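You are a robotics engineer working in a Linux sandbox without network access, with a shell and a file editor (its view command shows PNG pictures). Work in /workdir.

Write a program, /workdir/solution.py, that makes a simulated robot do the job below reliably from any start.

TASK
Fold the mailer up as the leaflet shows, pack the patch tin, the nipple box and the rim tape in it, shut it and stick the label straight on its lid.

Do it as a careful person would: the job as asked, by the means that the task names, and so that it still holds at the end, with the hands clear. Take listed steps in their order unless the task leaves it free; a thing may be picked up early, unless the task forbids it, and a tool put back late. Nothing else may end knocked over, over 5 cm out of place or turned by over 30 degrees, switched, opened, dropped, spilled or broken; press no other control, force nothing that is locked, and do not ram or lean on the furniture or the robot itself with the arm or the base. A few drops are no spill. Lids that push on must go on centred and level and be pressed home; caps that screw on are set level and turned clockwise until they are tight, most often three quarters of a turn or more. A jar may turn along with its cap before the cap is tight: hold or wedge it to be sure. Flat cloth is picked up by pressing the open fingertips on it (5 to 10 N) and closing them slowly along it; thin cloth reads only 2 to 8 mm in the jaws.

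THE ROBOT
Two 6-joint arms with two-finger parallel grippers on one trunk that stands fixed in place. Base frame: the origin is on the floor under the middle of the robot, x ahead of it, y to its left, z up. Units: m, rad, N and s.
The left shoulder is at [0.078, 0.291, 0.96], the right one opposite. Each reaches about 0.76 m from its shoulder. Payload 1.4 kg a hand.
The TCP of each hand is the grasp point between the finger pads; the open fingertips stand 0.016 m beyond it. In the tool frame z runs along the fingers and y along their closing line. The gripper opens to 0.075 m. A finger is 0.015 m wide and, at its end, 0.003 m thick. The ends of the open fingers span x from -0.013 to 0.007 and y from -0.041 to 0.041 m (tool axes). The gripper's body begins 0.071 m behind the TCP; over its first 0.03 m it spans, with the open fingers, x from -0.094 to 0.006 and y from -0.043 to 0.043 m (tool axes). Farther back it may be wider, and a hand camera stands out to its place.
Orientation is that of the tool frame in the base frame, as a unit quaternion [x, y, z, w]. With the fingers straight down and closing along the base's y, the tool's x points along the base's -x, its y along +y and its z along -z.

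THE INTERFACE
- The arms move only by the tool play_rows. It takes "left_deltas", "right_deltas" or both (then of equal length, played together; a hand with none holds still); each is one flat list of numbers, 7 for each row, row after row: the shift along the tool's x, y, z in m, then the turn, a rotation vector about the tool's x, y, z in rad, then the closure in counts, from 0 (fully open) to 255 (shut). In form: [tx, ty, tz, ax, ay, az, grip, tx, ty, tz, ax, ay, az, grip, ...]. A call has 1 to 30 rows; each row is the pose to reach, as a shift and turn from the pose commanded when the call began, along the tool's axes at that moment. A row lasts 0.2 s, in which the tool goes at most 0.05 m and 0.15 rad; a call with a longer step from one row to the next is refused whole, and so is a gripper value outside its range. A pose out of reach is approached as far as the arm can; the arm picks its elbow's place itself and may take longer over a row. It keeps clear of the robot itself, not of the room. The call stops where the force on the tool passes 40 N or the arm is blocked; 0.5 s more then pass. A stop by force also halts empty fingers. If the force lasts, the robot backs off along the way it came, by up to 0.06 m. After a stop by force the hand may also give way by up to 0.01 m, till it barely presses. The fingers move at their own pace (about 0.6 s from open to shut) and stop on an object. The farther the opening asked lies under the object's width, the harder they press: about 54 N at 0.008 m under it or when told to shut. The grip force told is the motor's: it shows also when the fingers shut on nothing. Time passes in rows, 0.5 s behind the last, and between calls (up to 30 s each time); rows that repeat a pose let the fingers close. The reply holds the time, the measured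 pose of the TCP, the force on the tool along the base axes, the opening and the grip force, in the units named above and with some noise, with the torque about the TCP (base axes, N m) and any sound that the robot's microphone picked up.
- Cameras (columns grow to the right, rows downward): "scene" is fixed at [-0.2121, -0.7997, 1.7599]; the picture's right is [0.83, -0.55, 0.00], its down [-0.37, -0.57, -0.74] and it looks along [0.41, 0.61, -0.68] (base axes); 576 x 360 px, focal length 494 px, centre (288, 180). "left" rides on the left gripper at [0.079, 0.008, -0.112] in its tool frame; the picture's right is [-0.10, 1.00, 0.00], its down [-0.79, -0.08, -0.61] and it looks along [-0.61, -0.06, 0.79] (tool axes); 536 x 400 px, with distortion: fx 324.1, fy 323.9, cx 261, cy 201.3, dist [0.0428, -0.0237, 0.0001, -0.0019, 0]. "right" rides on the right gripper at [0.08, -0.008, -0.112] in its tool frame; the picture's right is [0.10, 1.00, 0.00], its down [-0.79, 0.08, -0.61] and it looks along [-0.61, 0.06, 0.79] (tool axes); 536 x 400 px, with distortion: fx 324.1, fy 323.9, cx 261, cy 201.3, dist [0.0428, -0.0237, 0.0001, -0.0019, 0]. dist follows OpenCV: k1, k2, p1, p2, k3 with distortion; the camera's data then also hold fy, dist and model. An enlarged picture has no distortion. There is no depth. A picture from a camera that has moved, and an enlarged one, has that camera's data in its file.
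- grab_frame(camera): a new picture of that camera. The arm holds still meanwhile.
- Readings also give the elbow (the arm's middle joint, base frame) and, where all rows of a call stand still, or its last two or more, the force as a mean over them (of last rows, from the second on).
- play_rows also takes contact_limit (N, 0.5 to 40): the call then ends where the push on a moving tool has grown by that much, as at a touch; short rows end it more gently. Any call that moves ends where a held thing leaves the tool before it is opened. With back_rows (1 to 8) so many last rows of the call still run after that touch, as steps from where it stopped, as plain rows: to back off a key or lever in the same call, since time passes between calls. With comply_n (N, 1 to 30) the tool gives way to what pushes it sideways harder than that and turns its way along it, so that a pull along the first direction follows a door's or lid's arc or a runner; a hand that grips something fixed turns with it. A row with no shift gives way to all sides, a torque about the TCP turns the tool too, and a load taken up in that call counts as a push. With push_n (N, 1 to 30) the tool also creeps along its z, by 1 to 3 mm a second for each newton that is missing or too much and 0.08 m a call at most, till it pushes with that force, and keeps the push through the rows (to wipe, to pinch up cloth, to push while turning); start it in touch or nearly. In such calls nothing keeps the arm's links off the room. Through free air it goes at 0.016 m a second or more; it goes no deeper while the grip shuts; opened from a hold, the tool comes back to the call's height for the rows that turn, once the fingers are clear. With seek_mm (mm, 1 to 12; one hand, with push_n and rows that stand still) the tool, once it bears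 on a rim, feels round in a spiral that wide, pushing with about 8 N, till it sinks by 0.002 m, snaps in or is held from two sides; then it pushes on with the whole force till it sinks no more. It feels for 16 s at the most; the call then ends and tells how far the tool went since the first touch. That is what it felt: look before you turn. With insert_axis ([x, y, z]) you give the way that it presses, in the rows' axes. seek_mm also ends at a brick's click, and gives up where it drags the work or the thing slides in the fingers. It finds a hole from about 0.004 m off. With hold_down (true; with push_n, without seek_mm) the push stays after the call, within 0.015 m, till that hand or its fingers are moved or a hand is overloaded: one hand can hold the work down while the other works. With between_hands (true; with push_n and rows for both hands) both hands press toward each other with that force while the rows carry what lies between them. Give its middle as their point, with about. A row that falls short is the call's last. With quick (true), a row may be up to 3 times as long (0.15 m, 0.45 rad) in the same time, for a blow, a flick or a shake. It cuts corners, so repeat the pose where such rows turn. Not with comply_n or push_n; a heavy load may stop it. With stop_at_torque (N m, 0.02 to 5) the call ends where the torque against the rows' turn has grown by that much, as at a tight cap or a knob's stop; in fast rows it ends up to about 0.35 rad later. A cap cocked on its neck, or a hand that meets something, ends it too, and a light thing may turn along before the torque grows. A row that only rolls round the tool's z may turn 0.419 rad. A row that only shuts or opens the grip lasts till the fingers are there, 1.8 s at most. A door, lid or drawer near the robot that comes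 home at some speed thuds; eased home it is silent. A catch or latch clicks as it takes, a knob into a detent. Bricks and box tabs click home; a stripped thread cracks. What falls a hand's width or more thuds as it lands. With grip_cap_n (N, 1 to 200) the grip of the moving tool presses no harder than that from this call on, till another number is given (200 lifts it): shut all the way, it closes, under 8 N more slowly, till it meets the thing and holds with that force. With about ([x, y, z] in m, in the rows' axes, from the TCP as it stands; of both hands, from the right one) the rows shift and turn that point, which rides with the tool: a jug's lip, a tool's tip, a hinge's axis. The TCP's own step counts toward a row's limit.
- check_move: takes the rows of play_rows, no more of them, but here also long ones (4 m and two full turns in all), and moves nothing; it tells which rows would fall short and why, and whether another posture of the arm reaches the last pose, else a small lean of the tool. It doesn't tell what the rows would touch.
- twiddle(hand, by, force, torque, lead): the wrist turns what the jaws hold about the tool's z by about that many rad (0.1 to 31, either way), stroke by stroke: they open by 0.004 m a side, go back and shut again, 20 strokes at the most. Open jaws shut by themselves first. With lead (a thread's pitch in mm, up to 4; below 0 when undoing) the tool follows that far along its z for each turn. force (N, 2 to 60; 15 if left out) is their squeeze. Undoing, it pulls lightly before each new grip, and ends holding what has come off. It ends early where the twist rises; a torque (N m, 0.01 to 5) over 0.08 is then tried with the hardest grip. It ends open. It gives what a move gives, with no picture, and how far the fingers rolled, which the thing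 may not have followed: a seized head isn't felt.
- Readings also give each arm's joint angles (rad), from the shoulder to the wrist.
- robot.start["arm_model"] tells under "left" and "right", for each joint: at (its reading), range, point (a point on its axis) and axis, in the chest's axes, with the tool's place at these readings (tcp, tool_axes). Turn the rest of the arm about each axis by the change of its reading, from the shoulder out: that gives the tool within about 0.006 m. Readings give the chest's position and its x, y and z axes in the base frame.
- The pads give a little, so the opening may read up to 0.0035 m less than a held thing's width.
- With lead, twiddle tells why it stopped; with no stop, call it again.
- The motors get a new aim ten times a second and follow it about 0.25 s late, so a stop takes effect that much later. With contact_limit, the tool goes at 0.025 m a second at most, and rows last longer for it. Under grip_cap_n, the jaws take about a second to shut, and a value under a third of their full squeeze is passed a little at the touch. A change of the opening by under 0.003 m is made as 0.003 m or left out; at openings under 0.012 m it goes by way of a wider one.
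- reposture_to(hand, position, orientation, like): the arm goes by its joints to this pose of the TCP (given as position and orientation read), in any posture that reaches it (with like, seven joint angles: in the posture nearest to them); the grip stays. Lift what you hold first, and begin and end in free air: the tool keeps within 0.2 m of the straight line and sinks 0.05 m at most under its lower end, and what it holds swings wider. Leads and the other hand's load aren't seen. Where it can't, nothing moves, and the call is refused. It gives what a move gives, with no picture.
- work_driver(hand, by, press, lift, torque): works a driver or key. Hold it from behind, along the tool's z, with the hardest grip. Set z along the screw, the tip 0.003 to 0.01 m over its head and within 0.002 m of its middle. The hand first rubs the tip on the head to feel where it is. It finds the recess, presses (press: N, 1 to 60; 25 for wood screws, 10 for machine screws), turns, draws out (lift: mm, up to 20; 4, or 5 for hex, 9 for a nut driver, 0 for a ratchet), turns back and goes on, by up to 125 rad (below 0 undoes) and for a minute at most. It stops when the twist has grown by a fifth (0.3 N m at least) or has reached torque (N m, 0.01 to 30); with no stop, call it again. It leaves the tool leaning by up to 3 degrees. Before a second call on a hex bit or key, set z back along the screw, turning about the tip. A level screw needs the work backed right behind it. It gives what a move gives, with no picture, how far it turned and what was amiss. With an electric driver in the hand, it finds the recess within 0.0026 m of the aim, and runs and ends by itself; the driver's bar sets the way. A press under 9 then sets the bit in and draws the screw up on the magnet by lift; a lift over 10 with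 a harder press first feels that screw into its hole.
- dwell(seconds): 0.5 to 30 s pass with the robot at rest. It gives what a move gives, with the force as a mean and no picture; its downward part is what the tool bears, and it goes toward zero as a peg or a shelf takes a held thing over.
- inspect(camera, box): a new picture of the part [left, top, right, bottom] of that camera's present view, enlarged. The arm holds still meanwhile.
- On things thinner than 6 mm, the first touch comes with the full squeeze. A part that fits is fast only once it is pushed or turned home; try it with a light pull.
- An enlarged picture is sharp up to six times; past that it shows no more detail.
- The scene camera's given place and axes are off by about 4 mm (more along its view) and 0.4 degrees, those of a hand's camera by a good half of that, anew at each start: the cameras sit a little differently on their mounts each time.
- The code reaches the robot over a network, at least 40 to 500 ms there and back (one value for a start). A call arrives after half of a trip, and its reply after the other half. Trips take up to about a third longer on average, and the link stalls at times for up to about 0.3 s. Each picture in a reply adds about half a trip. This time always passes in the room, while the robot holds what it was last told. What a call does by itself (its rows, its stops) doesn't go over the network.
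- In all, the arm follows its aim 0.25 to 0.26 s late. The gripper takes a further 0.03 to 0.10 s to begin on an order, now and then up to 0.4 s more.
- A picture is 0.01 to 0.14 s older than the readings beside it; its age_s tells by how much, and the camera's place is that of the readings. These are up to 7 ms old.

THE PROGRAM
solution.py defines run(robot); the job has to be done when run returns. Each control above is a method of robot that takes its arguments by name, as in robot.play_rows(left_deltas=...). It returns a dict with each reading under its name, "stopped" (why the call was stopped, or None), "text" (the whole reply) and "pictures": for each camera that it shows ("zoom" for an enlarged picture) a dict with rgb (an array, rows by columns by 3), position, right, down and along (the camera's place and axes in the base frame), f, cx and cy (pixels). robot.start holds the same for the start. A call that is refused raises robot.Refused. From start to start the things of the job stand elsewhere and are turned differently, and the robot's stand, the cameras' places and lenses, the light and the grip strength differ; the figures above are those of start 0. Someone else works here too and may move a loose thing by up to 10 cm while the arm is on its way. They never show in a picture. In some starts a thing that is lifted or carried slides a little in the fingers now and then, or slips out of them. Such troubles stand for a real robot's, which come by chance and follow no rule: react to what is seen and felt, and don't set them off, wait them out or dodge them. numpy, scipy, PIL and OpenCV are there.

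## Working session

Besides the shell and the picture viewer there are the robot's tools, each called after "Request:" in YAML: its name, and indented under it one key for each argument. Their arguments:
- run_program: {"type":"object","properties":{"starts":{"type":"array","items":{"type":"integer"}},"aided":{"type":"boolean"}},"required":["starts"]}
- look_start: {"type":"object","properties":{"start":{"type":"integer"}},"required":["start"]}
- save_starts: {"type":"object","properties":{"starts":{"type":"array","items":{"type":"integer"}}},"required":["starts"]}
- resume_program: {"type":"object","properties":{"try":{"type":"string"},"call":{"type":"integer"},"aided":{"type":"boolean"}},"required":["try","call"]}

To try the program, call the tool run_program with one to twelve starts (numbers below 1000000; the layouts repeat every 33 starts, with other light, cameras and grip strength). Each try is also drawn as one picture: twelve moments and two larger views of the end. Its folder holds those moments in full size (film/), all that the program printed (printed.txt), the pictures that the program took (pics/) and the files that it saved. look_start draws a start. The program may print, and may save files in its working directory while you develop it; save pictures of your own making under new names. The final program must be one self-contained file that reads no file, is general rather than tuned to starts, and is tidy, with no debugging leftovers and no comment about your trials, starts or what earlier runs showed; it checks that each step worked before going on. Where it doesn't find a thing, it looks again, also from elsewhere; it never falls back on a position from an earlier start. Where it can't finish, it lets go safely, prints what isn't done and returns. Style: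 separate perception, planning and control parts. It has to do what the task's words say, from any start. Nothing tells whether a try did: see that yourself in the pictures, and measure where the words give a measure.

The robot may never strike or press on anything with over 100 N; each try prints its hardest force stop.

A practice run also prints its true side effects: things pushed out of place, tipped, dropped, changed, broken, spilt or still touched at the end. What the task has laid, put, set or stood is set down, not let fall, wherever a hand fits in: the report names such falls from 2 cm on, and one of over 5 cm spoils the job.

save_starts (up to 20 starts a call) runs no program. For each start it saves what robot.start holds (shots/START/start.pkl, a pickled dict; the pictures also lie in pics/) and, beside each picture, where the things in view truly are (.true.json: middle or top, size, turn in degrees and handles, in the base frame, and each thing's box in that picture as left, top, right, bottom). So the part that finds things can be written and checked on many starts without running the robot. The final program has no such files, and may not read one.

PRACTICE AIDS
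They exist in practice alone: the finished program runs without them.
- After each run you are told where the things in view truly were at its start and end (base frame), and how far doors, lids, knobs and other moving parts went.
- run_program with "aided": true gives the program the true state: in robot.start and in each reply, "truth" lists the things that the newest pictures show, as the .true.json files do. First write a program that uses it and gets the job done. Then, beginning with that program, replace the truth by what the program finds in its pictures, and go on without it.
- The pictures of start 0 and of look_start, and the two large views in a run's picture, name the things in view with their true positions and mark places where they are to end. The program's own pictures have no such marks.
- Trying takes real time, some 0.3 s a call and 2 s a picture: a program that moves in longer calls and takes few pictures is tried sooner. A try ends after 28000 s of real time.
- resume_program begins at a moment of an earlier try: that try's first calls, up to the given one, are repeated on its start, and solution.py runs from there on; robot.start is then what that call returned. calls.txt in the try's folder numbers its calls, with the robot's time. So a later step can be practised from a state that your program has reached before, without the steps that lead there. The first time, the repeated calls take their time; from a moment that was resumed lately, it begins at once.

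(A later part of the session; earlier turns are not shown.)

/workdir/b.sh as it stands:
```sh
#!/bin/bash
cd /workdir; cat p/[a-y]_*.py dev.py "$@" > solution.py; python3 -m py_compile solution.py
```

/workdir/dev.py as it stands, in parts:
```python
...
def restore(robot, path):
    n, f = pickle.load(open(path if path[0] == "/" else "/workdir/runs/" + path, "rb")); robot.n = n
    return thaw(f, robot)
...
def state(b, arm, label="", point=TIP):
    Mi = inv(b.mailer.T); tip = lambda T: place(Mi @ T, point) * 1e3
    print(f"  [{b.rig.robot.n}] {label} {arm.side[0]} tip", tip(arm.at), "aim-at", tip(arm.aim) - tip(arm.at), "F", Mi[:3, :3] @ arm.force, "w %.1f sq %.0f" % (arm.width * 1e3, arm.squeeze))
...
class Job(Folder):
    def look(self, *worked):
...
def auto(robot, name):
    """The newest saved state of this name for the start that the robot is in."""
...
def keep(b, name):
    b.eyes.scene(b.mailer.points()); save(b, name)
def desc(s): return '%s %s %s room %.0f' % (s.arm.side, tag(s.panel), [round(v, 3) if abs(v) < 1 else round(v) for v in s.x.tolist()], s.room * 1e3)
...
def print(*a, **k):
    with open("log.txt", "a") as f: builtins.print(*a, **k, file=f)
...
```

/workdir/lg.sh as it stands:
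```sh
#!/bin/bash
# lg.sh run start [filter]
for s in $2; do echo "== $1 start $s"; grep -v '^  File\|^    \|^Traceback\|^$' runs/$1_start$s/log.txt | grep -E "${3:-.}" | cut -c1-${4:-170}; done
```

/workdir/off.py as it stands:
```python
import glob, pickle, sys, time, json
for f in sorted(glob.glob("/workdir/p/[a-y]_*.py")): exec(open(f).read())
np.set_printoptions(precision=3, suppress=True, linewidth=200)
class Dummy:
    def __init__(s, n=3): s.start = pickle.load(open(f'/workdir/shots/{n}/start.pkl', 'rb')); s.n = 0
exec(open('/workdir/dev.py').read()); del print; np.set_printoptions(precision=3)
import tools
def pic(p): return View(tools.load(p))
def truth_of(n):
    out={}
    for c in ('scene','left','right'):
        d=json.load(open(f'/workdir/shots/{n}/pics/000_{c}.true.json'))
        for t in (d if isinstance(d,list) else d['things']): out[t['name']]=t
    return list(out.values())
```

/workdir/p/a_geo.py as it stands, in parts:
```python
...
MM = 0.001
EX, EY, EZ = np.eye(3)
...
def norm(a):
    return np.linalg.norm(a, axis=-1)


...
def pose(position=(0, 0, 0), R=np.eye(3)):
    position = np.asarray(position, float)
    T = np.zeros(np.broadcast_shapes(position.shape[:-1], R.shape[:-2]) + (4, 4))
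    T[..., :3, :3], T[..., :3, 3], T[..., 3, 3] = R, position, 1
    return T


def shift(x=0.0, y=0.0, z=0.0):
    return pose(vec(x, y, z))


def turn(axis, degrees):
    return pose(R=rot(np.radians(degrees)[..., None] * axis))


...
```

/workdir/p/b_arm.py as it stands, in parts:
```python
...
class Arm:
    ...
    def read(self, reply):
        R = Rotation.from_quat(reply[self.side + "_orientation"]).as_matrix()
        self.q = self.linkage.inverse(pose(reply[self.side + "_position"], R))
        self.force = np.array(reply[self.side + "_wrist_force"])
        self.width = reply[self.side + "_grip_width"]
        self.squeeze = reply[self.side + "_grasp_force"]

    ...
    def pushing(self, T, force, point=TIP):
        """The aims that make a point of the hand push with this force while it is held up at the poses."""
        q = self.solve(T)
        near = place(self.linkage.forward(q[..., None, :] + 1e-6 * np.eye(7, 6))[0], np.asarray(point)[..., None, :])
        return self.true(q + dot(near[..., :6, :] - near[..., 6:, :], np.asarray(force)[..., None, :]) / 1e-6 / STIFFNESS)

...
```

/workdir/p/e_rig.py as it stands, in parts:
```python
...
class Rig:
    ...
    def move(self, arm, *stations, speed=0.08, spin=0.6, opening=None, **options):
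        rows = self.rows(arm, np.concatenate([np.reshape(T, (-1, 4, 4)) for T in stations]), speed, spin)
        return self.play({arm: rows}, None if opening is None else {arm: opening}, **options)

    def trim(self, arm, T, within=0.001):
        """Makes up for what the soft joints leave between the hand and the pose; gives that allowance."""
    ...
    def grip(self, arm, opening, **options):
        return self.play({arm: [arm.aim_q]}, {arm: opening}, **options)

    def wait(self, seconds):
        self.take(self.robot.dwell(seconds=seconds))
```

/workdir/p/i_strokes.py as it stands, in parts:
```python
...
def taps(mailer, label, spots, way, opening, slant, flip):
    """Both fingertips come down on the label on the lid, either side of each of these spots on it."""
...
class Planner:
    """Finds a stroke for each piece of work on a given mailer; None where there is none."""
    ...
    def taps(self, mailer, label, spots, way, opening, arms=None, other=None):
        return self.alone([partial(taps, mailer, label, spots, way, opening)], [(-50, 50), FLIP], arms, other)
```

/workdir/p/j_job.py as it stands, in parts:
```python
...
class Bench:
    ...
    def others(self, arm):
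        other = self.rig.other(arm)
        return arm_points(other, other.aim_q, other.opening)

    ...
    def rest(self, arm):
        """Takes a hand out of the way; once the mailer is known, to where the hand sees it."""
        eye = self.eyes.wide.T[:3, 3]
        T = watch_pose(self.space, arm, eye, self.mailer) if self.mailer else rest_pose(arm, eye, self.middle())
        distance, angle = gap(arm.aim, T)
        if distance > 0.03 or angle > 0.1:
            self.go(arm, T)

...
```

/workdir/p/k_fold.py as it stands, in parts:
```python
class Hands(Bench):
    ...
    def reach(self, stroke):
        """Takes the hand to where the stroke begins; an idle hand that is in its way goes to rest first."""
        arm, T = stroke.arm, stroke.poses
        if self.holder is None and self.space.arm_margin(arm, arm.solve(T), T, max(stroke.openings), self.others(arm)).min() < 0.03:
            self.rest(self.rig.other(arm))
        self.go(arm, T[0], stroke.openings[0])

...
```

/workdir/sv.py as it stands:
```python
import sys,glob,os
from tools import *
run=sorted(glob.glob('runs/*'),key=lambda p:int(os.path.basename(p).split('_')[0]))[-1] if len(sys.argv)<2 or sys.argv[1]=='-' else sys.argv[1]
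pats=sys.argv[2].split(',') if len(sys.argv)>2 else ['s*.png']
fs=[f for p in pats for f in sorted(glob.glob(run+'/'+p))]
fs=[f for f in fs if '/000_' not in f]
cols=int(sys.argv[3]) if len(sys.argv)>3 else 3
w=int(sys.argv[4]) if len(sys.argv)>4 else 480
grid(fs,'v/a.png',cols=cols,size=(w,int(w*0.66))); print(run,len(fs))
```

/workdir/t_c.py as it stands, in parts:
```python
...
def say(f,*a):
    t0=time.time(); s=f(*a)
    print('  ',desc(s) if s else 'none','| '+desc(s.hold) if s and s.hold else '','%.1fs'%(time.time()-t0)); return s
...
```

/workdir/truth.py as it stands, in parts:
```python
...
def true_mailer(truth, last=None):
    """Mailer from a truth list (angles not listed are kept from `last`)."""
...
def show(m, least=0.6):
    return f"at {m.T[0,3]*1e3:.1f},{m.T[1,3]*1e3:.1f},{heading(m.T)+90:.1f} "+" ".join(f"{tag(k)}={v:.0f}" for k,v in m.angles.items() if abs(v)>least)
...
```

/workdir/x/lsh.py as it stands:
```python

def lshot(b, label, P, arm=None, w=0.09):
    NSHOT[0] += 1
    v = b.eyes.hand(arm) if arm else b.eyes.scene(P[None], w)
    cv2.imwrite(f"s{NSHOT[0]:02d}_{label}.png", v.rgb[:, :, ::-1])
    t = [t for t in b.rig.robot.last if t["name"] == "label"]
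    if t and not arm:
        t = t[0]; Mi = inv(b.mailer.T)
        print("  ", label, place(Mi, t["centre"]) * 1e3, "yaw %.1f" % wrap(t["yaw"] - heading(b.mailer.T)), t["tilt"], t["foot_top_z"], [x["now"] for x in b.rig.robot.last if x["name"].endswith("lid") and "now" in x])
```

View /workdir/v/a.png

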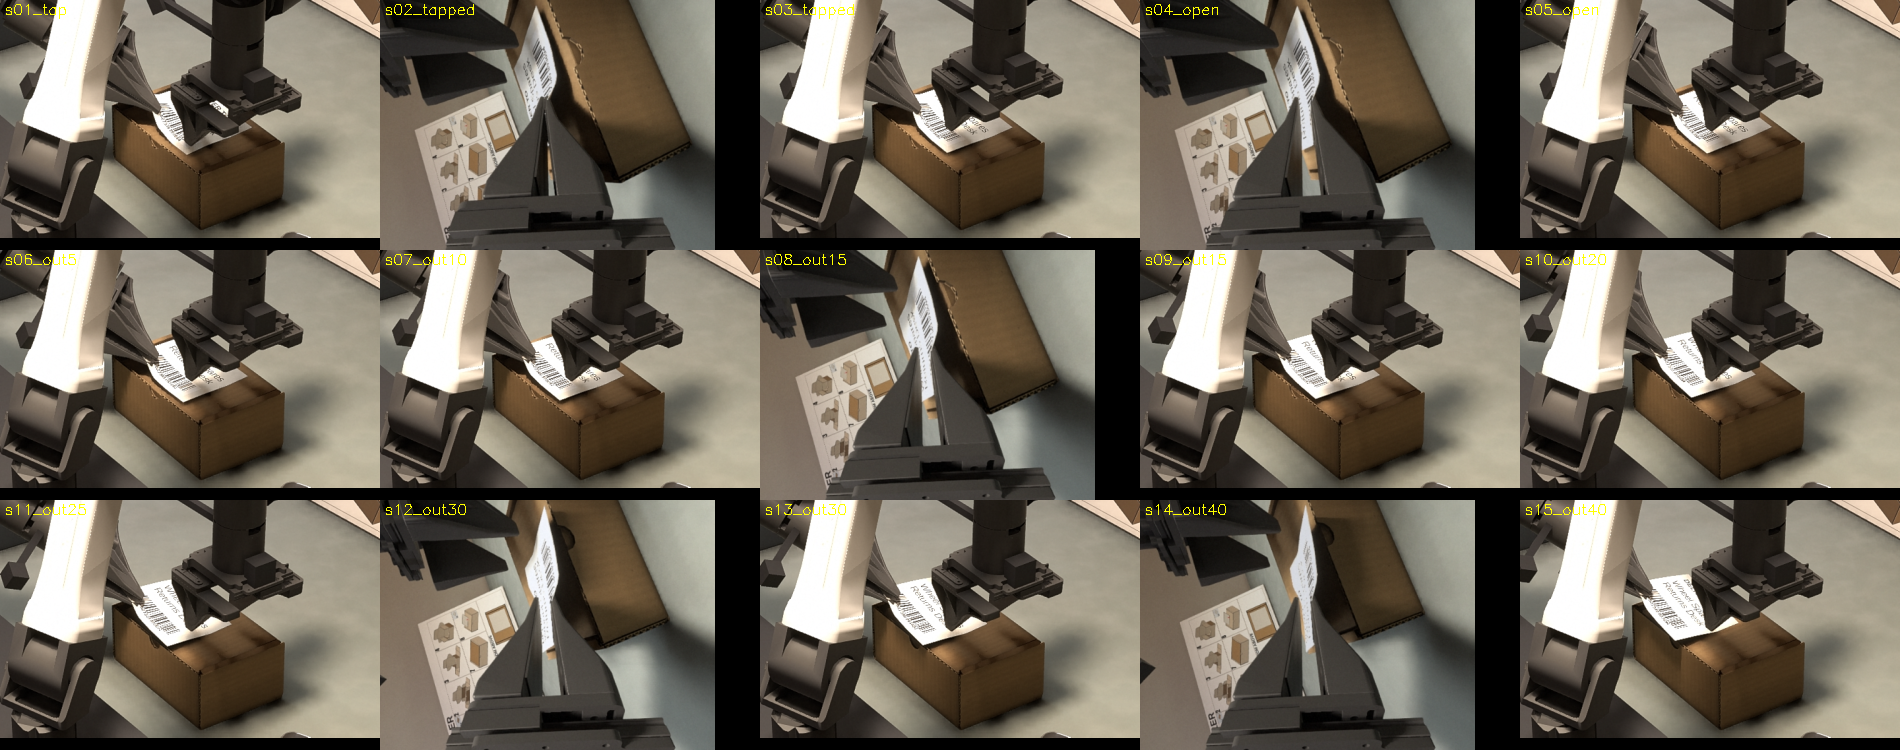

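```bash
cd /workdir && cat > x/m9.py <<'EOF'
@guarded
def run(robot):
    b = auto(robot, "laid"); rig = b.rig; A, B = rig.arms
    lab = b.mailer.T @ shift(-0.004, -0.001, 0.0735) @ turn(EZ, 1.6); b.planner.need = 0
    def both(name, hand=False):
        state(b, A, name); state(b, B, name)
        if hand: lshot(b, name, None, A)
        lshot(b, name, lab[:3, 3], w=0.11); print("      box", show(true_mailer(rig.robot.last, b.mailer), 999))
    def tap(spot, way, opening, force, t=0.5):
        s = b.planner.taps(b.mailer, lab, [spot], way, opening, [B], b.others(B))
        arm = s.arm; print(spot, way, opening, force, desc(s)); b.reach(s)
        for a, d in zip(s["in"], s["down"]):
            off = rig.trim(arm, a)
            rig.move(arm, off @ d, off @ arm.pushing(d, -force * EZ), speed=0.03); rig.wait(t); both("tap")
            rig.move(arm, off @ d, off @ a)
    def tug():
        T = A.aim; rig.move(A, pose(-0.008 * lab[:3, 0]) @ T, speed=0.02); both("tug"); rig.move(A, T, speed=0.02); both("back")
    b.holder = A
    tap((0.033, 0), 90, 0.0, 5); tug()
    tap((0.033, 0), 90, 0.0, 12, 3); tug()
    tap((0.022, 0.0), 0, 0.03, 10, 1); tug()
    keep(b, "left")
EOF
./b.sh x/lsh.py x/m9.py && cat > t_i.py <<'EOF'
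exec(open('/workdir/t_c.py').read())
b=restore(Dummy(),'067_start15/laid.pkl'); PL=b.planner=Planner(b.space,b.rig.arms); A,B=b.rig.arms; PL.need=0
lab = b.mailer.T @ shift(-0.004, -0.001, 0.0735) @ turn(EZ, 1.6)
for a in ([(0.033,0)],90,0.0),([(0.022,0)],0,0.03):
  s=say(PL.taps,b.mailer,lab,*a,[B],b.others(B))
EOF
python3 t_i.py
```

```text
   right lid [2, -0.065] room 16  0.5s
   right lid [-10, 0.821] room 8  0.3s
```

Request:
resume_program:
  try: "067_start15"
  call: 666
  aided: true

```text
start 15: the program ran to its end; ended at 1255 s after 30 calls; force stops 0; side effects: post label is still touched; picture: runs/069_start15/film.png
truly, at the start (base frame, m): mailer middle [0.409, -0.049, 0.731], turned -115.0 degrees; patch tin middle [0.408, -0.476, 0.742], turned -153.0 degrees; mailer inside top [0.413, -0.051, 0.733], turned -115.0 degrees; nipple box middle [0.379, -0.41, 0.742], turned -162.0 degrees; rim tape middle [0.354, -0.34, 0.742], turned -157.0 degrees; label middle [0.332, 0.328, 0.805], turned -93.0 degrees; blue nipple driver middle [0.412, 0.49, 0.796], turned -90.0 degrees; label feeder middle [0.369, 0.326, 0.767], turned -93.0 degrees; driver holder middle [0.41, 0.49, 0.753], turned -90.0 degrees; mailer right inner wall middle [0.323, -0.234, 0.731], turned to 0.0 degrees (shut 90.0, open 0.0); spares tray middle [0.38, -0.407, 0.736], turned -157.0 degrees; mailer right wall top middle [0.339, -0.199, 0.731], turned to 0.0 degrees (shut 90.0, open 0.0); plug rack middle [0.285, 0.53, 0.741], turned -90.0 degrees; mailer right outer wall middle [0.356, -0.163, 0.731], turned to -0.0 degrees (shut 90.0, open 0.0); mailer right back ear middle [0.446, -0.188, 0.731], turned to 0.0 degrees (shut 90.0, open 0.0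); mailer right front ear middle [0.28, -0.11, 0.731], turned to -0.0 degrees (shut 90.0, open 0.0)
truly, at the end (base frame, m): mailer middle [0.379, -0.116, 0.731], turned -90.0 degrees; label middle [0.379, -0.111, 0.819], turned -91.0 degrees; mailer lid middle [0.379, -0.116, 0.804], turned to 89.7 degrees (shut 90.0, open 0.0); mailer tuck flap middle [0.325, -0.115, 0.77], turned to 90.0 degrees (shut 90.0, open 0.0); mailer left wall top middle [0.38, -0.03, 0.805], turned to 78.7 degrees (shut 90.0, open 0.0); mailer front wall middle [0.322, -0.115, 0.768], turned to 89.3 degrees (shut 90.0, open 0.0); mailer right wall top middle [0.379, -0.201, 0.805], turned to 78.6 degrees (shut 90.0, open 0.0); mailer left front ear middle [0.348, -0.03, 0.767], turned to 89.5 degrees (shut 90.0, open 0.0); mailer left lid wing middle [0.381, -0.039, 0.777], turned to 89.9 degrees (shut 90.0, open 0.0); mailer right lid wing middle [0.38, -0.193, 0.777], turned to 89.2 degrees (shut 90.0, open 0.0); mailer left inner wall middle [0.38, -0.034, 0.77], turned to 100.6 degrees (shut 90.0, open 0.0); mailer left outer wall middle [0.38, -0.027, 0.768], turned to 89.7 degrees (shut 90.0, open 0.0); mailer back wall middle [0.435, -0.116, 0.768], turned to 91.0 degrees (shut 90.0, open 0.0); mailer right inner wall middle [0.379, -0.197, 0.77], turned to 100.7 degrees (shut 90.0, open 0.0); mailer right outer wall middle [0.379, -0.204, 0.768], turned to 89.7 degrees (shut 90.0, open 0.0); mailer right front ear middle [0.347, -0.201, 0.767], turned to 89.5 degrees (shut 90.0, open 0.0)
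truly, parts that move: mailer right inner wall turns from 90 (shut) to 0 (open) degrees: 0 at the start, 0 to 100.7 on the way, 100.7 at the end; mailer right wall top turns from 90 (shut) to 0 (open) degrees: 0 at the start, 0 to 78.6 on the way, 78.6 at the end; mailer right outer wall turns from 90 (shut) to 0 (open) degrees: -0 at the start, -0 to 89.7 on the way, 89.7 at the end; mailer right back ear turns from 90 (shut) to 0 (open) degrees: 0 at the start, 0 to 0 on the way, 0 at the end; mailer right front ear turns from 90 (shut) to 0 (open) degrees: -0 at the start, -0 to 89.5 on the way, 89.5 at the end; mailer lid turns from 90 (shut) to 0 (open) degrees: 91.4 at the start, 89.7 to 91.5 on the way, 89.7 at the end; mailer left wall top turns from 90 (shut) to 0 (open) degrees: 78.7 at the start, 78.7 to 78.7 on the way, 78.7 at the end; mailer front wall turns from 90 (shut) to 0 (open) degrees: 89.4 at the start, 89.3 to 89.4 on the way, 89.3 at the end
real 121 s, cpu 3 s
```

```bash
cd /workdir && ./lg.sh 069 15 . 200;  python3 sv.py runs/069_start15 's*.png' 5 380
```

```text
== 069 start 15
from /workdir/runs/067_start15/laid.pkl
(0.033, 0) 90 0.0 5 right lid [2, -0.065] room 16
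  [670] tap l tip [-22.3 -35.8  90. ] aim-at [-0.5  0.2  0.5] F [0.7 1.  1.5] w 0.4 sq 39
  [670] tap r tip [30.6 -2.1 71.7] aim-at [ 4.3 -3.2 -4.3] F [ 0.3  0.4 10.1] w 0.0 sq 38
   tap [-3.7 -2.3 86.5] yaw 0.6 17 [0.802, 0.835] [91.5]
  [673] tug l tip [-30.5 -36.7  88.4] aim-at [-0.4  0.9  2. ] F [ 1.6 -0.4 -1.5] w 0.4 sq 40
  [673] tug r tip [28.4 -0.5 92.6] aim-at [0.8 0.9 0.8] F [ 0.5 -0.4 -1.2] w 0.0 sq 38
   tug [-10.7  -3.5  85.5] yaw -0.4 14 [0.802, 0.833] [91.4]
  [675] back l tip [-23.2 -35.8  89.9] aim-at [0.4 0.3 0.5] F [-2. -1.  2.] w 0.4 sq 39
  [675] back r tip [28.3 -0.5 92.6] aim-at [0.9 0.9 0.8] F [ 0.4  0.4 -1.9] w 0.0 sq 37
   back [-5.8 -0.3 86.5] yaw 0.6 18 [0.802, 0.835] [91.4]
(0.033, 0) 90 0.0 12 right lid [2, -0.065] room 16
  [680] tap l tip [-23.1 -35.8  90.1] aim-at [0.2 0.2 0.3] F [-0.9 -0.8  2.1] w 0.4 sq 39
  [680] tap r tip [31.1 -4.2 69.9] aim-at [ 11.   -8.6 -10.1] F [ 1.4  0.1 21.6] w 0.0 sq 38
   tap [-5.8 -0.3 87.5] yaw 0.6 18 [0.802, 0.835] [91.5]
  [683] tug l tip [-30.9 -36.3  88.6] aim-at [0.  0.5 1.8] F [ 1.5  0.3 -0.4] w 0.4 sq 39
  [683] tug r tip [28.5  0.4 92.8] aim-at [0.1 0.4 0.8] F [ 0.8  0.4 -1.7] w 0.0 sq 38
   tug [-11.7  -2.5  86.5] yaw 0.6 14 [0.802, 0.833] [91.4]
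  [685] back l tip [-23.9 -35.8  90.3] aim-at [1.  0.3 0.1] F [-1.1 -1.2  1.2] w 0.4 sq 39
  [685] back r tip [28.5  0.4 92.8] aim-at [0.1 0.4 0.8] F [ 0.3  0.1 -0.5] w 0.0 sq 38
   back [-6.8 -0.4 86.5] yaw 0.6 18 [0.802, 0.835] [91.4]
(0.022, 0.0) 0 0.03 10 right lid [-10, 0.821] room 8
  [689] tap l tip [-25.6 -36.9  84.2] aim-at [2.8 1.3 6.2] F [-0.1  0.3 -1.2] w 0.4 sq 39
  [689] tap r tip [17.4 -0.7 72.6] aim-at [ 3.1  4.4 -9.7] F [-0.4  5.3 17.4] w 30.0 sq 0
   tap [-7.7 -1.4 83.5] yaw 0.6 6 [0.802, 0.829] [91.4]
  [692] tug l tip [-30.  -36.2  88.7] aim-at [-0.9  0.4  1.7] F [ 2.6  0.7 -2.5] w 0.4 sq 39
  [692] tug r tip [17.8 -1.6 93.1] aim-at [0.2 1.  1.4] F [ 0.3 -0.2 -2. ] w 30.0 sq 0
   tug [-10.7  -2.5  87.5] yaw 0.6 11 [0.805, 0.834] [89.7]
  [694] back l tip [-23.9 -35.4  89.3] aim-at [ 1.  -0.2  1.1] F [-2.4 -1.3  1.3] w 0.4 sq 39
  [694] back r tip [17.8 -1.6 93.1] aim-at [0.2 1.  1.4] F [ 0.4 -0.7 -1.7] w 30.0 sq 0
   back [-6.8  0.6 87.5] yaw 0.6 12 [0.805, 0.834] [89.7]
SAVED left after call 696 t=1255
runs/069_start15 9
```

```bash
cd /workdir && cat > x/m10.py <<'EOF'
@guarded
def run(robot):
    b = auto(robot, "laid"); rig = b.rig; A, B = rig.arms
    lab = b.mailer.T @ shift(-0.004, -0.001, 0.0735) @ turn(EZ, 1.6); b.planner.need = 0
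    def both(name, hand=False):
        state(b, A, name); state(b, B, name)
        if hand: lshot(b, name, None, A)
        lshot(b, name, lab[:3, 3], w=0.11)
    b.holder = A
    s = b.planner.taps(b.mailer, lab, [(0.033, 0)], 90, 0.012, [B], b.others(B)); b.reach(s)
    off = rig.trim(B, s["in"][0]); d = s["down"][0]
    rig.move(B, off @ d, off @ B.pushing(d, -6 * EZ), speed=0.03); both("held")
    rig.grip(A, 0.008); both("open")
    T = A.aim
    for k in (5, 10, 15, 20, 25, 30, 40, 55):
        rig.move(A, T @ shift(z=-k * MM), speed=0.02); both("out%d" % k, k in (15, 30, 40))
        if norm(A.force) > 15: break
    rig.move(B, off @ d, off @ s["in"][0]); b.holder = None; b.rest(A); both("free")
    for spots, way, opening in (([(0.017, 0), (-0.017, 0), (0.017, 0.03), (-0.017, 0.03), (0.017, -0.03), (-0.017, -0.03)], 0, 0.03),):
        s = b.planner.taps(b.mailer, lab, spots, way, opening); arm = s.arm; b.reach(s); off = rig.trim(arm, s["in"][0])
        for a, d in zip(s["in"], s["down"]):
            rig.move(arm, off @ a, off @ d, off @ arm.pushing(d, -6 * EZ), speed=0.04); state(b, arm, "tap")
            rig.move(arm, off @ d, off @ a); lshot(b, "tapped", lab[:3, 3], w=0.11)
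    b.look(); lshot(b, "end", lab[:3, 3], w=0.09); lshot(b, "end", None, A); lshot(b, "end", None, B)
    keep(b, "done")
EOF
./b.sh x/lsh.py x/m10.py; cat p/f_see.py p/g_eyes.py
```

```text
# ---------------------------------------------------------------- perception: pictures and the mailer's edges

class View:
    """A picture and its camera."""

    def __init__(self, picture):
        self.rgb = np.asarray(picture["rgb"])
        u, _, vt = np.linalg.svd(np.stack([picture["right"], picture["down"], picture["along"]], 1))
        self.T = pose(picture["position"], u @ vt)
        self.f = np.array([picture["f"], picture.get("fy", picture["f"])])
        self.centre = np.array([picture["cx"], picture["cy"]]) - 0.5
        self.dist = np.array(picture.get("dist", np.zeros(5)), float)
        self.size = np.array(self.rgb.shape[1::-1])
        self.tan = cv2.GaussianBlur(self.rgb[..., 0].astype(np.float32) - self.rgb[..., 2], (0, 0), 0.7)
        self.hidden = np.zeros(self.rgb.shape[:2], np.uint8)
        self.doubt = np.r_[[0.001] * 3, [0.003] * 3]

    def project(self, P, T=None):
        T = self.T if T is None else T
        Q = (P - T[:3, 3]) @ T[:3, :3]
        x, y = np.moveaxis(Q[..., :2] / np.maximum(Q[..., 2:], 1e-3), -1, 0)
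        k1, k2, p1, p2, k3 = self.dist
        r2 = np.minimum(x * x + y * y, 1.6)
        grow = 1 + r2 * (k1 + r2 * (k2 + r2 * k3))
        return vec(x * grow + 2 * p1 * x * y + p2 * (r2 + 2 * x * x), y * grow + p1 * (r2 + 2 * y * y) + 2 * p2 * x * y) * self.f + self.centre

    def rays(self, pixels):
        K = np.array([[self.f[0], 0, self.centre[0]], [0, self.f[1], self.centre[1]], [0, 0, 1]])
        flat = cv2.undistortPoints(np.reshape(pixels, (-1, 1, 2)).astype(float), K, self.dist)[:, 0]
        return (vec(*flat.T, 1) @ self.T[:3, :3].T).reshape(np.shape(pixels)[:-1] + (3,))

    def at_height(self, pixels, z):
        rays = self.rays(pixels)
        return self.T[:3, 3] + rays * (z - self.T[2, 3]) / rays[..., 2:]

    def hide(self, parts, spare=0.004):
        """Marks where convex things stand in the way."""
        for part in parts:
            depth = (part - self.T[:3, 3]) @ self.T[:3, 2]
            if (depth > 0.02).sum() > 2:
                hull = cv2.convexHull(np.clip(self.project(part[depth > 0.02]), -4000, 4000).astype(np.int32))
                cv2.fillConvexPoly(self.hidden, hull, 1)
                cv2.polylines(self.hidden, [hull], True, 1, int(np.clip(2 * spare * self.f[0] / depth.max(), 1, 60)))

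    def shows(self, pixels):
        return ((pixels > 2) & (pixels < self.size - 3)).all(-1) & (sample(self.hidden, pixels, cv2.INTER_NEAREST) == 0)


def sample(image, pixels, how=cv2.INTER_LINEAR):
    count = int(np.prod(pixels.shape[:-1]))
    rows = np.zeros((count // 1024 + 1, 1024, 2), np.float32)
    rows.reshape(-1, 2)[:count] = np.clip(pixels.reshape(-1, 2), -1e4, 1e4)
    values = cv2.remap(image, rows, None, how, borderMode=cv2.BORDER_REPLICATE)
    return values.reshape((-1,) + image.shape[2:])[:count].reshape(pixels.shape[:-1] + image.shape[2:])


def trace_rims():
    """Samples of all panels' rims: panel, point and outward way in its frame, and the crease there (-1: a cut)."""
    names, rims = list(PANELS), []
    for index, (name, panel) in enumerate(PANELS.items()):
        points, ways = rim_points(panel.shape, 0.005)
        outward = ways[:, ::-1] * [1, -1]
        if name == "base":
            for flip in grid(SIDES, SIDES).T:
                slot = rim_points(SLOT * flip, 0.005)
                points, outward = np.vstack([points, slot[0]]), np.vstack([outward, slot[1][:, ::-1] * [1, -1] * flip.prod()])
        points, outward, crease = panel.lift(points), panel.lift(outward), np.full(len(points), -1)
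        for other, neighbour in PANELS.items():
            if other == panel.parent or neighbour.parent == name:
                beyond = apply(inv(neighbour.flat) @ panel.flat, points + 0.5 * MM * outward)[:, [0, 2]]
                crease[inside(neighbour.shape, beyond)] = CREASES.index(name if other == panel.parent else other)
        rims.append((np.full(len(points), names.index(name)), points, outward, crease))
    return [np.concatenate(column) for column in zip(*rims)]


def lineage(name):
    return [name] + lineage(PANELS[name].parent) if name != "base" else []


RIM_PANEL, RIM_POINT, RIM_OUTWARD, RIM_CREASE = trace_rims()
TURNS_WITH = np.array([[crease in lineage(name) for crease in CREASES] for name in PANELS])


class Edges:
    """The mailer's edges as a camera at T should see them."""

    def __init__(self, mailer, view, T, panels=None):
        frames = np.array(list(mailer.frames().values()))
        eye = place(inv(frames), T[:3, 3])
        folded = np.r_[[abs(mailer[name]) > 25 for name in CREASES], True]
        keep = folded[RIM_CREASE]
        if panels is not None:
            keep &= np.isin(RIM_PANEL, panels)
        index = np.flatnonzero(keep)
        panel = RIM_PANEL[index]
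        local = RIM_POINT[index] + EY * np.sign(eye[panel, 1:2]) * CARD / 2
        P, outward = place(frames[panel], local), place(frames[panel], local + MM * RIM_OUTWARD[index])
        along = place(frames[panel], local + MM * np.cross(EY, RIM_OUTWARD[index]))
        pixels = view.project(P, T)
        way = unit(view.project(along, T) - pixels)
        normal = way[:, ::-1] * [1, -1]
        spread = dot(normal, view.project(outward, T) - pixels)
        scale = view.f[0] * MM / norm(P - T[:3, 3])
        seen = view.shows(pixels) & ((P - T[:3, 3]) @ T[:3, 2] > 0.03) & (np.abs(spread) > 0.06 * scale)
        for i, other in enumerate(PANELS.values()):
            rel = apply(inv(frames[i]), outward)
            ray = unit(eye[i] - rel)
            for face in SIDES:
                reach = (face * CARD / 2 - rel[:, 1]) / np.where(np.abs(ray[:, 1]) < 1e-6, 1e-6, ray[:, 1])
                test = np.flatnonzero(seen & (panel != i) & (reach > 0.3 * MM) & (reach < norm(eye[i] - rel)))
                seen[test] = ~inside(other.shape, (rel + reach[:, None] * ray)[test][:, [0, 2]])
        self.frames, self.panel, self.cut = frames, panel[seen], RIM_CREASE[index][seen] < 0
        self.P, self.pixels, self.normal, self.scale = P[seen], pixels[seen], (normal * np.sign(spread)[:, None])[seen], scale[seen]

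    def strengths(self, view, offsets):
        """How much the picture looks like the card's end at these pixel offsets across each edge."""
        def tan(step):
            return sample(view.tan, self.pixels[:, None] + (offsets + step)[..., None] * self.normal[:, None])

        within, beyond = tan(-1.0), tan(1.0)
        drop = (within - beyond) / (np.maximum(np.maximum(within, beyond), 0) + 25)
        strength = np.maximum(drop, -drop * np.where(self.cut, 0.3, 0.8)[:, None]) * np.clip((within - 8) / 12, 0, 1)
        return strength * view.shows(self.pixels[:, None] + offsets[..., None] * self.normal[:, None])

    def match(self, view, reach):
        """The likeliest true place of each edge within reach (px), and a weight for it."""
        offsets = np.linspace(-1, 1, 2 * int(np.clip(2 * reach.max(initial=1), 6, 40)) + 1) * (reach[:, None] + 1)
        strength = self.strengths(view, offsets)
        best = np.clip(np.argmax(strength * np.exp(-0.4 * (offsets / reach[:, None]) ** 2), 1), 1, offsets.shape[1] - 2)
        row = np.arange(len(best))
        a, b, c = (strength[row, best + k] for k in (-1, 0, 1))
        fine = np.clip(0.5 * (a - c) / (a - 2 * b + c - 1e-6), -1, 1) * (offsets[:, 1] - offsets[:, 0])
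        return offsets[row, best] + fine, np.clip((b - 0.05) / 0.15, 0, 1) * np.where(self.cut, 1, 0.3)

    def score(self, view, slack):
        """How well the picture bears these edges out; each that is missing counts against them."""
        offsets = np.linspace(-1, 1, 7) * np.maximum(1, slack / MM * self.scale)[:, None]
        strength = self.strengths(view, offsets) * (1 - 0.3 * np.linspace(-1, 1, 7) ** 2)
        return float(((np.minimum(strength.max(1, initial=0), 0.3) - 0.08) * np.where(self.cut, 1, 0.5)).sum())


def moved(mailer, x):
    """The mailer shifted by x[:2], turned by x[2] and folded further by the rest (all angles in rad)."""
    T = shift(*x[:2]) @ mailer.T @ turn(EZ, np.degrees(x[2]))
    return Mailer(T, {name: mailer[name] + np.degrees(change) for name, change in zip(CREASES, x[3:])})


class Fit:
    """Fits the mailer's pose and angles, and small errors of the cameras, to the edges in the views."""

    def __init__(self, guess, views, doubt, reaches=(6, 4, 3, 2, 1.5, 1.2, 1.2), cameras=None):
        count = 3 + len(CREASES)
        prior = 1 / np.concatenate([doubt] + [view.doubt for view in views]) ** 2
        x = np.zeros(len(prior))
        if cameras is not None:
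            x[count:] = cameras
        for reach in reaches:
            mailer = moved(guess, x[:count])
            J, miss, weight, soft, panel = (np.concatenate(part) for part in zip(*[
                self.rows(mailer, view, x, count + 6 * i, reach) for i, view in enumerate(views)]))
            step = np.zeros(len(x))
            for _ in range(3):
                trust = weight / (1 + ((miss - J @ step) / soft) ** 2) ** 2
                self.information = (J.T * trust) @ J
                step = np.linalg.solve(self.information + np.diag(prior), J.T @ (trust * miss) - prior * x)
            x += step
        self.mailer, self.cameras = moved(guess, x[:count]), x[count:].reshape(-1, 6)
        self.doubt = np.sqrt(np.diag(np.linalg.inv(self.information + np.diag(prior))))[:count]
        good = (weight > 0) & (np.abs(miss - J @ step) < 1.5 * soft)
        self.expected, self.found = (np.bincount(panel[which], minlength=len(PANELS)) for which in (slice(None), good))

    @staticmethod
    def rows(mailer, view, x, column, reach):
        T = view.T @ twist(x[column:column + 6])
        edges = Edges(mailer, view, T)
        P = edges.P
        miss, weight = edges.match(view, np.maximum(reach * edges.scale, 1.5))
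        pull = np.stack([dot(view.project(P + 1e-5 * way, T) - edges.pixels, edges.normal) for way in np.eye(3)], 1) / 1e-5
        J = np.zeros((len(P), len(x)))
        J[:, :2], J[:, 2] = pull[:, :2], np.cross(P - mailer.T[:3, 3], pull)[:, 2]
        levers = np.cross(edges.frames[1:, :3, 2], P[:, None] - edges.frames[1:, :3, 3])
        J[:, 3:3 + len(CREASES)] = dot(levers, pull[:, None]) * TURNS_WITH[edges.panel]
        J[:, column:column + 6] = -np.c_[pull @ T[:3, :3], np.cross(P - T[:3, 3], pull) @ T[:3, :3]]
        noise = np.hypot(0.5, 0.6 * edges.scale)
        return J, miss, weight / noise ** 2, np.maximum(0.6, 0.55 * reach * edges.scale), edges.panel


def doubts(shift_by=1e-6, turn_by=1e-4, fold_by=1e-4, folds=None):
    """Standard doubt of the mailer's place (m), heading and angles (degrees), in the order that Fit takes."""
    return np.r_[shift_by, shift_by, np.radians([turn_by] + [(folds or {}).get(name, fold_by) for name in CREASES])]


def likeliest_place(guess, views, span, swing):
    """The mailer at the place within this span (m) and swing (degrees) where blurred views bear its edges out best."""
    steps = np.arange(-span, span + 0.001, 0.008)
    x, y, angle = grid(steps, steps, np.arange(-swing, swing + 1, 3.0))
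    places, total = shift(x, y) @ guess.T @ turn(EZ, angle), 0
    for view in views:
        edges = Edges(guess, view, view.T)
        some = np.flatnonzero(edges.cut)[::4]
        if len(some):
            soft = cv2.GaussianBlur(view.tan, (0, 0), 3 * np.median(edges.scale))
            pixels, step = view.project(apply(places @ inv(guess.T), edges.P[some])), 4 * (edges.normal * edges.scale[:, None])[some]
            within, beyond = sample(soft, pixels - step), sample(soft, pixels + step)
            total = total + (np.clip((within - beyond) / (np.maximum(within, beyond).clip(0) + 25), 0, 0.3) * view.shows(pixels)).sum(1)
    return guess.bent({}, places[np.argmax(total)])


class Track:
    """The mailer as the views show it. `worked` are the creases whose angles were guessed only roughly."""

    def __init__(self, guess, views, worked=(), span=0.024, swing=9):
        self.views = views
        self.fit = max((self.fitted(start) for start in (guess, likeliest_place(guess, views, span, swing))), key=self.worth)
        for name in CREASES:
            if kind(name) != "top" and (name in worked or self.share([name]) < 0.45):
                self.scan(name, 0.5 if name in worked else 2.5)
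        self.mailer = self.fit.mailer.bent({name: max(0.0, self.fit.mailer[name]) for name in CREASES if PANELS[name].parent == "base"})

    def fitted(self, mailer):
        return Fit(mailer, self.views, doubts(0.005, 2, 3), (7, 5, 3, 2, 1.5, 1.2))

    def score(self, mailer, slack):
        return sum(Edges(mailer, view, view.T @ twist(error)).score(view, slack) for view, error in zip(self.views, self.fit.cameras))

    def worth(self, fit):
        return sum(Edges(fit.mailer, view, view.T @ twist(error)).score(view, 0.0015) for view, error in zip(self.views, fit.cameras))

    def share(self, names):
        """How much of these panels' edges was found where it should be."""
        index = [list(PANELS).index(name) for name in names]
        return (self.fit.found[index].sum() + 5) / (self.fit.expected[index].sum() + 5)

    def scan(self, name, lead):
        """Tries a crease at all angles, and takes another one if that is better by the lead."""
        mailer, creases = self.fit.mailer, [name] + [("top", name[1])] * (kind(name) == "inner")
        angles = np.arange(-24 * (PANELS[name].parent != "base"), 200 if len(creases) > 1 else 130, 4.0) / len(creases)
        shapes = [mailer.bent(dict.fromkeys(creases, angle)) for angle in angles]
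        scores = np.array([self.score(shape, 0.003) for shape in shapes]) - 0.02 * np.abs(angles - mailer[name])
        for index in np.argsort(-scores)[:2]:
            if abs(angles[index] - self.fit.mailer[name]) > 3:
                other = self.fitted(shapes[index])
                if self.worth(other) > self.worth(self.fit) + lead + 0.02 * (abs(angles[index] - mailer[name]) - abs(self.fit.mailer[name] - mailer[name])):
                    self.fit = other


def sight_blank(view, blank, rough):
    """A camera's pose in the flat blank's frame and the root of that measurement's weight, or None."""
    view.doubt = np.r_[[0.02] * 3, [0.06] * 3]
    leads = grid((-0.05, 0, 0.05), (-0.05, 0, 0.05)).T if rough else [(0, 0)]
    fits = [Fit(blank, [view], doubts(), (20, 14, 9, 6, 4, 2.5, 1.5, 1.2), np.r_[0, 0, 0, lead, 0]) for lead in leads]
    fit = max(fits, key=lambda fit: fit.found.sum())
    if fit.found.sum() < max(60, 0.5 * fit.expected.sum()):
        return None
    spread = 2 * np.linalg.inv(fit.information[-6:, -6:] + np.eye(6)) + np.diag([0.0003 ** 2] * 3 + [0.0012 ** 2] * 3)
    return inv(blank.T) @ view.T @ twist(fit.cameras[0]), np.linalg.cholesky(np.linalg.inv(spread)).T


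# The corners of the open fingers that stand out most in a hand's own picture (tool frame).
TIP_CORNERS = np.array([[5.7, 38.75, 15.5], [5.7, -38.75, 15.5]]) * MM


def sight_fingertips(view, mount):
    """Pixels of the open fingertips; nan where one does not stand out from its background."""
    tips = []
    for guess in view.project(TIP_CORNERS, mount):
        pixels = guess + np.stack(np.meshgrid(np.arange(-22, 22, 0.25), np.arange(-22, 30, 0.25)), -1)
        light = cv2.GaussianBlur(sample(view.rgb.max(2).astype(np.float32), pixels), (0, 0), 2)
        dark, bright = np.percentile(light[-20:], 10), np.percentile(light[:100], 30)
        _, labels = cv2.connectedComponents((light < (dark + bright) / 2).astype(np.uint8))
        finger = pixels[labels == np.bincount(labels[-1], labels[-1] > 0).argmax()]
        top = finger[finger[:, 1] < finger[:, 1].min() + 3]
        sharp = bright > 2 * dark + 15 and np.ptp(top[:, 0]) < 9 and top[:, 1].min() > guess[1] - 20
        tips.append([top[:, 0].mean(), top[:, 1].min()] if sharp else [np.nan, np.nan])
    return np.array(tips)


def find_blank(view, table):
    """Rough poses of the flat blank in a wide view, the likeliest first, each with its score."""
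    cell, low = 0.006, np.array([-0.15, -0.75])
    points = vec(*np.meshgrid(low[0] + cell * np.arange(220), low[1] + cell * np.arange(250), indexing="ij"), table + CARD)
    pixels = view.project(points)
    r, g, b = np.moveaxis(sample(view.rgb, pixels).astype(np.float32) + 8, -1, 0)
    known = view.shows(pixels) & (np.maximum(r, g) > 70)
    warmth = (r - b) / r
    split = np.mean(np.percentile(warmth[known], (30, 93)))
    card = (np.clip((warmth - split) / 0.06, -1, 1) * known).astype(np.float32)
    cells = vec(*np.meshgrid(*[cell * np.arange(-57, 58)] * 2, indexing="ij"), 0)
    blank = np.any([inside(panel.shape, apply(inv(panel.flat), cells)[..., [0, 2]]) for panel in PANELS.values()], 0).astype(np.uint8)
    ring = cv2.dilate(blank, np.ones((7, 7))) - blank
    pattern = (blank / blank.sum() - ring / ring.sum()).astype(np.float32)
    found = []
    for angle in np.arange(0, 360, 3.0):
        fit = cv2.matchTemplate(card, cv2.warpAffine(pattern, cv2.getRotationMatrix2D((57, 57), angle, 1), (115, 115)), cv2.TM_CCORR)
        _, score, _, (j, i) = cv2.minMaxLoc(fit)
        found.append((score, shift(*(low + cell * np.array([i + 57, j + 57])), table + CARD / 2) @ turn(EZ, angle)))
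    return sorted(found, key=lambda pair: -pair[0])


def adjust(arms, sightings, fingertips, blank):
    """Fits the arms' errors and the blank's place to the sightings of the blank and of the fingertips."""
    n = len(ERROR_MEAN)

    def placed(x):
        return shift(*x[:2]) @ blank @ turn(EZ, np.degrees(x[2]))

    def misses(x):
        out = [x[-3:] / 0.05]
        for i, arm in enumerate(arms):
            errors = x[i * n:(i + 1) * n]
            out.append((errors - arm.usual_errors()) / ERROR_SPREAD)
            if sightings[arm]:
                views, seen, weights = zip(*sightings[arm])
                cameras = arm.camera(np.array([view.q for view in views]), errors)
                out.append((np.array(weights) @ untwist(inv(placed(x[-3:]) @ np.array(seen)) @ cameras)[..., None]).ravel())
                tips = views[0].project(TIP_CORNERS, arm.mount @ twist(errors[6:12]))
                out.append(np.nan_to_num(tips - fingertips[arm]).ravel() / 0.6)
        return np.concatenate(out)

    x, left_over = settle(misses, np.r_[arms[0].errors, arms[1].errors, 0, 0, 0], 3.0)
    for i, arm in enumerate(arms):
        arm.errors = x[i * n:(i + 1) * n]
    return placed(x[-3:]), np.sqrt(np.mean(left_over ** 2))


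class Eyes:
    """Takes pictures and gives each its camera's true pose and a mask of the arms."""

    def __init__(self, rig):
        self.rig = rig
        self.wide = View(rig.robot.start["pictures"]["scene"])
        self.scene_error = np.eye(4)
        self.scene_doubt = np.r_[0.004, 0.004, 0.008, [0.007] * 3]
        for arm in rig.arms:
            view = View(rig.robot.start["pictures"].get(arm.side) or self.grab(arm.side))
            arm.mount = inv(arm.linkage.forward(arm.q)[0]) @ view.T

    def grab(self, camera):
        return self.rig.robot.grab_frame(camera=camera)["pictures"][camera]

    def zoom(self, camera, pixels, size):
        """An enlarged picture of the part around these pixels."""
        low, high = pixels.min(0), pixels.max(0)
        half = size * np.clip(((high - low) / size).max() / 2, 0.085, 0.5)
        middle = np.clip((low + high) / 2, half, size - half)
        box = [int(round(value)) for value in (*(middle - half), *(middle + half))]
        return self.rig.robot.inspect(camera=camera, box=box)["pictures"]["zoom"]

    def scene(self, points=None, spare=0.02):
        """The scene camera's picture, enlarged round the points if there are any."""
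        if points is None:
            view = View(self.grab("scene"))
        else:
            around = (points[:, None] + spare * np.vstack([np.eye(3), -np.eye(3)])).reshape(-1, 3)
            view = View(self.zoom("scene", self.wide.project(around, self.scene_error @ self.wide.T), self.wide.size))
        view.T, view.doubt = self.scene_error @ view.T, self.scene_doubt
        for arm in self.rig.arms:
            view.hide(arm_parts(arm, arm.q, arm.width), 0.008)
        return view

    def hand(self, arm):
        view, other = View(self.grab(arm.side)), self.rig.other(arm)
        view.q = arm.linkage.inverse(view.T @ inv(arm.mount))
        view.T = arm.camera(view.q)
        view.hide([apply(arm.true(view.q), part) for part in hand_parts(arm.width)[:5]])
        view.hide(arm_parts(other, other.q, other.width), 0.008)
        return view
```

Request:
resume_program:
  try: "067_start15"
  call: 666
  aided: true

```text
start 15: the program ran to its end; ended at 1282 s after 56 calls; force stops 0; side effects: none; picture: runs/070_start15/film.png
truly, at the start (base frame, m): mailer middle [0.409, -0.049, 0.731], turned -115.0 degrees; patch tin middle [0.408, -0.476, 0.742], turned -153.0 degrees; mailer inside top [0.413, -0.051, 0.733], turned -115.0 degrees; nipple box middle [0.379, -0.41, 0.742], turned -162.0 degrees; rim tape middle [0.354, -0.34, 0.742], turned -157.0 degrees; label middle [0.332, 0.328, 0.805], turned -93.0 degrees; blue nipple driver middle [0.412, 0.49, 0.796], turned -90.0 degrees; label feeder middle [0.369, 0.326, 0.767], turned -93.0 degrees; driver holder middle [0.41, 0.49, 0.753], turned -90.0 degrees; mailer right inner wall middle [0.323, -0.234, 0.731], turned to 0.0 degrees (shut 90.0, open 0.0); spares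 tray middle [0.38, -0.407, 0.736], turned -157.0 degrees; mailer right wall top middle [0.339, -0.199, 0.731], turned to 0.0 degrees (shut 90.0, open 0.0); plug rack middle [0.285, 0.53, 0.741], turned -90.0 degrees; mailer right outer wall middle [0.356, -0.163, 0.731], turned to -0.0 degrees (shut 90.0, open 0.0); mailer right back ear middle [0.446, -0.188, 0.731], turned to 0.0 degrees (shut 90.0, open 0.0); mailer right front ear middle [0.28, -0.11, 0.731], turned to -0.0 degrees (shut 90.0, open 0.0)
truly, at the end (base frame, m): mailer middle [0.377, -0.118, 0.731], turned -91.0 degrees; label middle [0.376, -0.112, 0.804], turned -92.0 degrees; mailer right wall top middle [0.375, -0.203, 0.805], turned to 78.6 degrees (shut 90.0, open 0.0); mailer left wall top middle [0.378, -0.033, 0.805], turned to 78.7 degrees (shut 90.0, open 0.0); mailer right front ear middle [0.343, -0.203, 0.767], turned to 89.5 degrees (shut 90.0, open 0.0); mailer right lid wing middle [0.377, -0.195, 0.775], turned to 89.2 degrees (shut 90.0, open 0.0); mailer right outer wall middle [0.375, -0.207, 0.768], turned to 89.7 degrees (shut 90.0, open 0.0); mailer right inner wall middle [0.375, -0.199, 0.77], turned to 100.7 degrees (shut 90.0, open 0.0); label feeder middle [0.369, 0.326, 0.767], turned -93.0 degrees; mailer left outer wall middle [0.378, -0.03, 0.768], turned to 89.7 degrees (shut 90.0, open 0.0); mailer left inner wall middle [0.378, -0.037, 0.77], turned to 100.6 degrees (shut 90.0, open 0.0); mailer lid middle [0.377, -0.118, 0.802], turned to 91.4 degrees (shut 90.0, open 0.0); spares tray middle [0.38, -0.407, 0.736], turned -157.0 degrees; mailer front wall middle [0.32, -0.117, 0.768], turned to 89.3 degrees (shut 90.0, open 0.0); mailer tuck flap middle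 [0.323, -0.117, 0.767], turned to 88.3 degrees (shut 90.0, open 0.0); mailer back wall middle [0.432, -0.119, 0.768], turned to 91.0 degrees (shut 90.0, open 0.0)
truly, parts that move: mailer right inner wall turns from 90 (shut) to 0 (open) degrees: 0 at the start, 0 to 100.7 on the way, 100.7 at the end; mailer right wall top turns from 90 (shut) to 0 (open) degrees: 0 at the start, 0 to 78.6 on the way, 78.6 at the end; mailer right outer wall turns from 90 (shut) to 0 (open) degrees: -0 at the start, -0 to 89.7 on the way, 89.7 at the end; mailer right back ear turns from 90 (shut) to 0 (open) degrees: 0 at the start, 0 to 0 on the way, 0 at the end; mailer right front ear turns from 90 (shut) to 0 (open) degrees: -0 at the start, -0 to 89.5 on the way, 89.5 at the end; mailer lid turns from 90 (shut) to 0 (open) degrees: 91.4 at the start, 91.3 to 91.5 on the way, 91.4 at the end; mailer left wall top turns from 90 (shut) to 0 (open) degrees: 78.7 at the start, 78.7 to 78.7 on the way, 78.7 at the end; mailer front wall turns from 90 (shut) to 0 (open) degrees: 89.4 at the start, 89.3 to 89.4 on the way, 89.3 at the end
real 106 s, cpu 8 s
```

```bash
cd /workdir && ./lg.sh 070 15 'l tip|tap|end|^   [a-z]|Err|Troub' 200;  python3 sv.py runs/070_start15 's*.png' 6 320
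```

```text
== 070 start 15
  [669] held l tip [-22.2 -35.7  90.1] aim-at [-0.6  0.1  0.4] F [ 0.1 -0.7  1.2] w 0.4 sq 39
   held [-3.7 -2.3 86.5] yaw 0.6 18 [0.802, 0.835] [91.5]
  [671] open l tip [-22.9 -35.4  89.8] aim-at [ 0.  -0.2  0.7] F [ 2.5  1.7 -3. ] w 8.6 sq 0
   open [-3.7 -2.3 84.5] yaw 0.6 23 [0.802, 0.83] [91.5]
  [673] out5 l tip [-26.1 -38.8  90.9] aim-at [-0.   0.3  1.9] F [ 2.   1.7 -2. ] w 8.6 sq 0
   out5 [-4.7 -2.3 83.5] yaw 0.6 10 [0.802, 0.829] [91.5]
  [675] out10 l tip [-29.6 -41.7  92.9] aim-at [0.2 0.3 2.3] F [ 1.6  1.3 -2.3] w 8.6 sq 0
   out10 [-4.7 -2.3 83.5] yaw 0.6 10 [0.802, 0.829] [91.5]
  [677] out15 l tip [-32.7 -44.8  96.2] aim-at [0.1 0.4 1.3] F [ 1.   1.1 -2.2] w 8.6 sq 0
   out15 [-3.7 -2.3 84.5] yaw 0.6 10 [0.802, 0.829] [91.5]
  [680] out20 l tip [-36.1 -48.   97.1] aim-at [0.2 0.6 2.9] F [ 1.8  0.6 -1.1] w 8.6 sq 0
   out20 [-3.7 -2.3 83.5] yaw 0.6 10 [0.802, 0.828] [91.5]
  [682] out25 l tip [-38.6 -50.3 100.9] aim-at [-0.6  0.   1.4] F [ 1.6  0.8 -1.6] w 8.6 sq 0
   out25 [-5.7 -2.3 75.5] yaw 0.6 9 [0.802, 0.812] [91.5]
  [684] out30 l tip [-42.6 -53.2 103.5] aim-at [ 0.2 -0.   1.3] F [ 1.8  1.  -3.3] w 8.6 sq 0
   out30 [-5.7 -2.3 75.5] yaw -0.4 5 [0.802, 0.813] [91.5]
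  [687] out40 l tip [-49.2 -59.4 107. ] aim-at [0.3 0.3 2.5] F [1.8 0.3 0.3] w 8.6 sq 0
   out40 [-5.7 -2.3 75.5] yaw -0.4 5 [0.802, 0.813] [91.5]
  [690] out55 l tip [-58.5 -67.5 115.6] aim-at [-0.2 -0.4  1.2] F [1.8 1.2 0.6] w 8.6 sq 0
   out55 [-5.7 -2.3 75.5] yaw -0.4 5 [0.802, 0.813] [91.5]
  [693] free l tip [-260.3  -55.2  196. ] aim-at [ 0.1 -0.2  0.4] F [1.  3.5 0.8] w 8.6 sq 0
   free [-5.7 -1.3 72.5] yaw -0.4 2 [0.802, 0.806] [91.4]
  [697] tap r tip [13.7 -0.5 72. ] aim-at [ 1.8 -1.3 -4.8] F [-2.3  3.  12. ] w 29.6 sq 0
   tapped [-5.7 -1.3 72.5] yaw -0.4 2 [0.802, 0.806] [91.4]
  [700] tap r tip [-19.8  -1.7  71.6] aim-at [ 1.8 -1.  -4.9] F [-2.4  4.2  9.1] w 29.6 sq 0
   tapped [-5.7 -2.3 72.5] yaw -0.4 2 [0.802, 0.806] [91.4]
  [703] tap r tip [12.2 29.  72.5] aim-at [ 2.2 -1.  -6. ] F [-0.   1.1 11.3] w 29.6 sq 0
   tapped [-5.7 -2.3 72.5] yaw -0.4 2 [0.802, 0.806] [91.4]
  [706] tap r tip [-21.   28.1  72.3] aim-at [ 2.  -1.1 -6.3] F [ 1.5 -1.8 12. ] w 29.6 sq 0
   tapped [-5.7 -2.3 72.5] yaw -0.4 2 [0.802, 0.806] [91.4]
  [709] tap r tip [ 15.9 -30.9  70.7] aim-at [ 0.6 -0.7 -2.9] F [-2.3  1.2  7.4] w 30.0 sq 0
   tapped [-5.7 -2.3 72.5] yaw -0.4 2 [0.802, 0.806] [91.4]
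  [712] tap r tip [-17.8 -31.9  70.3] aim-at [ 0.9 -0.6 -3. ] F [-0.7  2.5  9.7] w 30.0 sq 0
   tapped [-5.7 -2.3 72.5] yaw -0.4 2 [0.802, 0.806] [91.4]
   end [-4.6 -2.8 72.5] yaw -0.7 2 [0.802, 0.806] [91.4]
runs/070_start15 24
```

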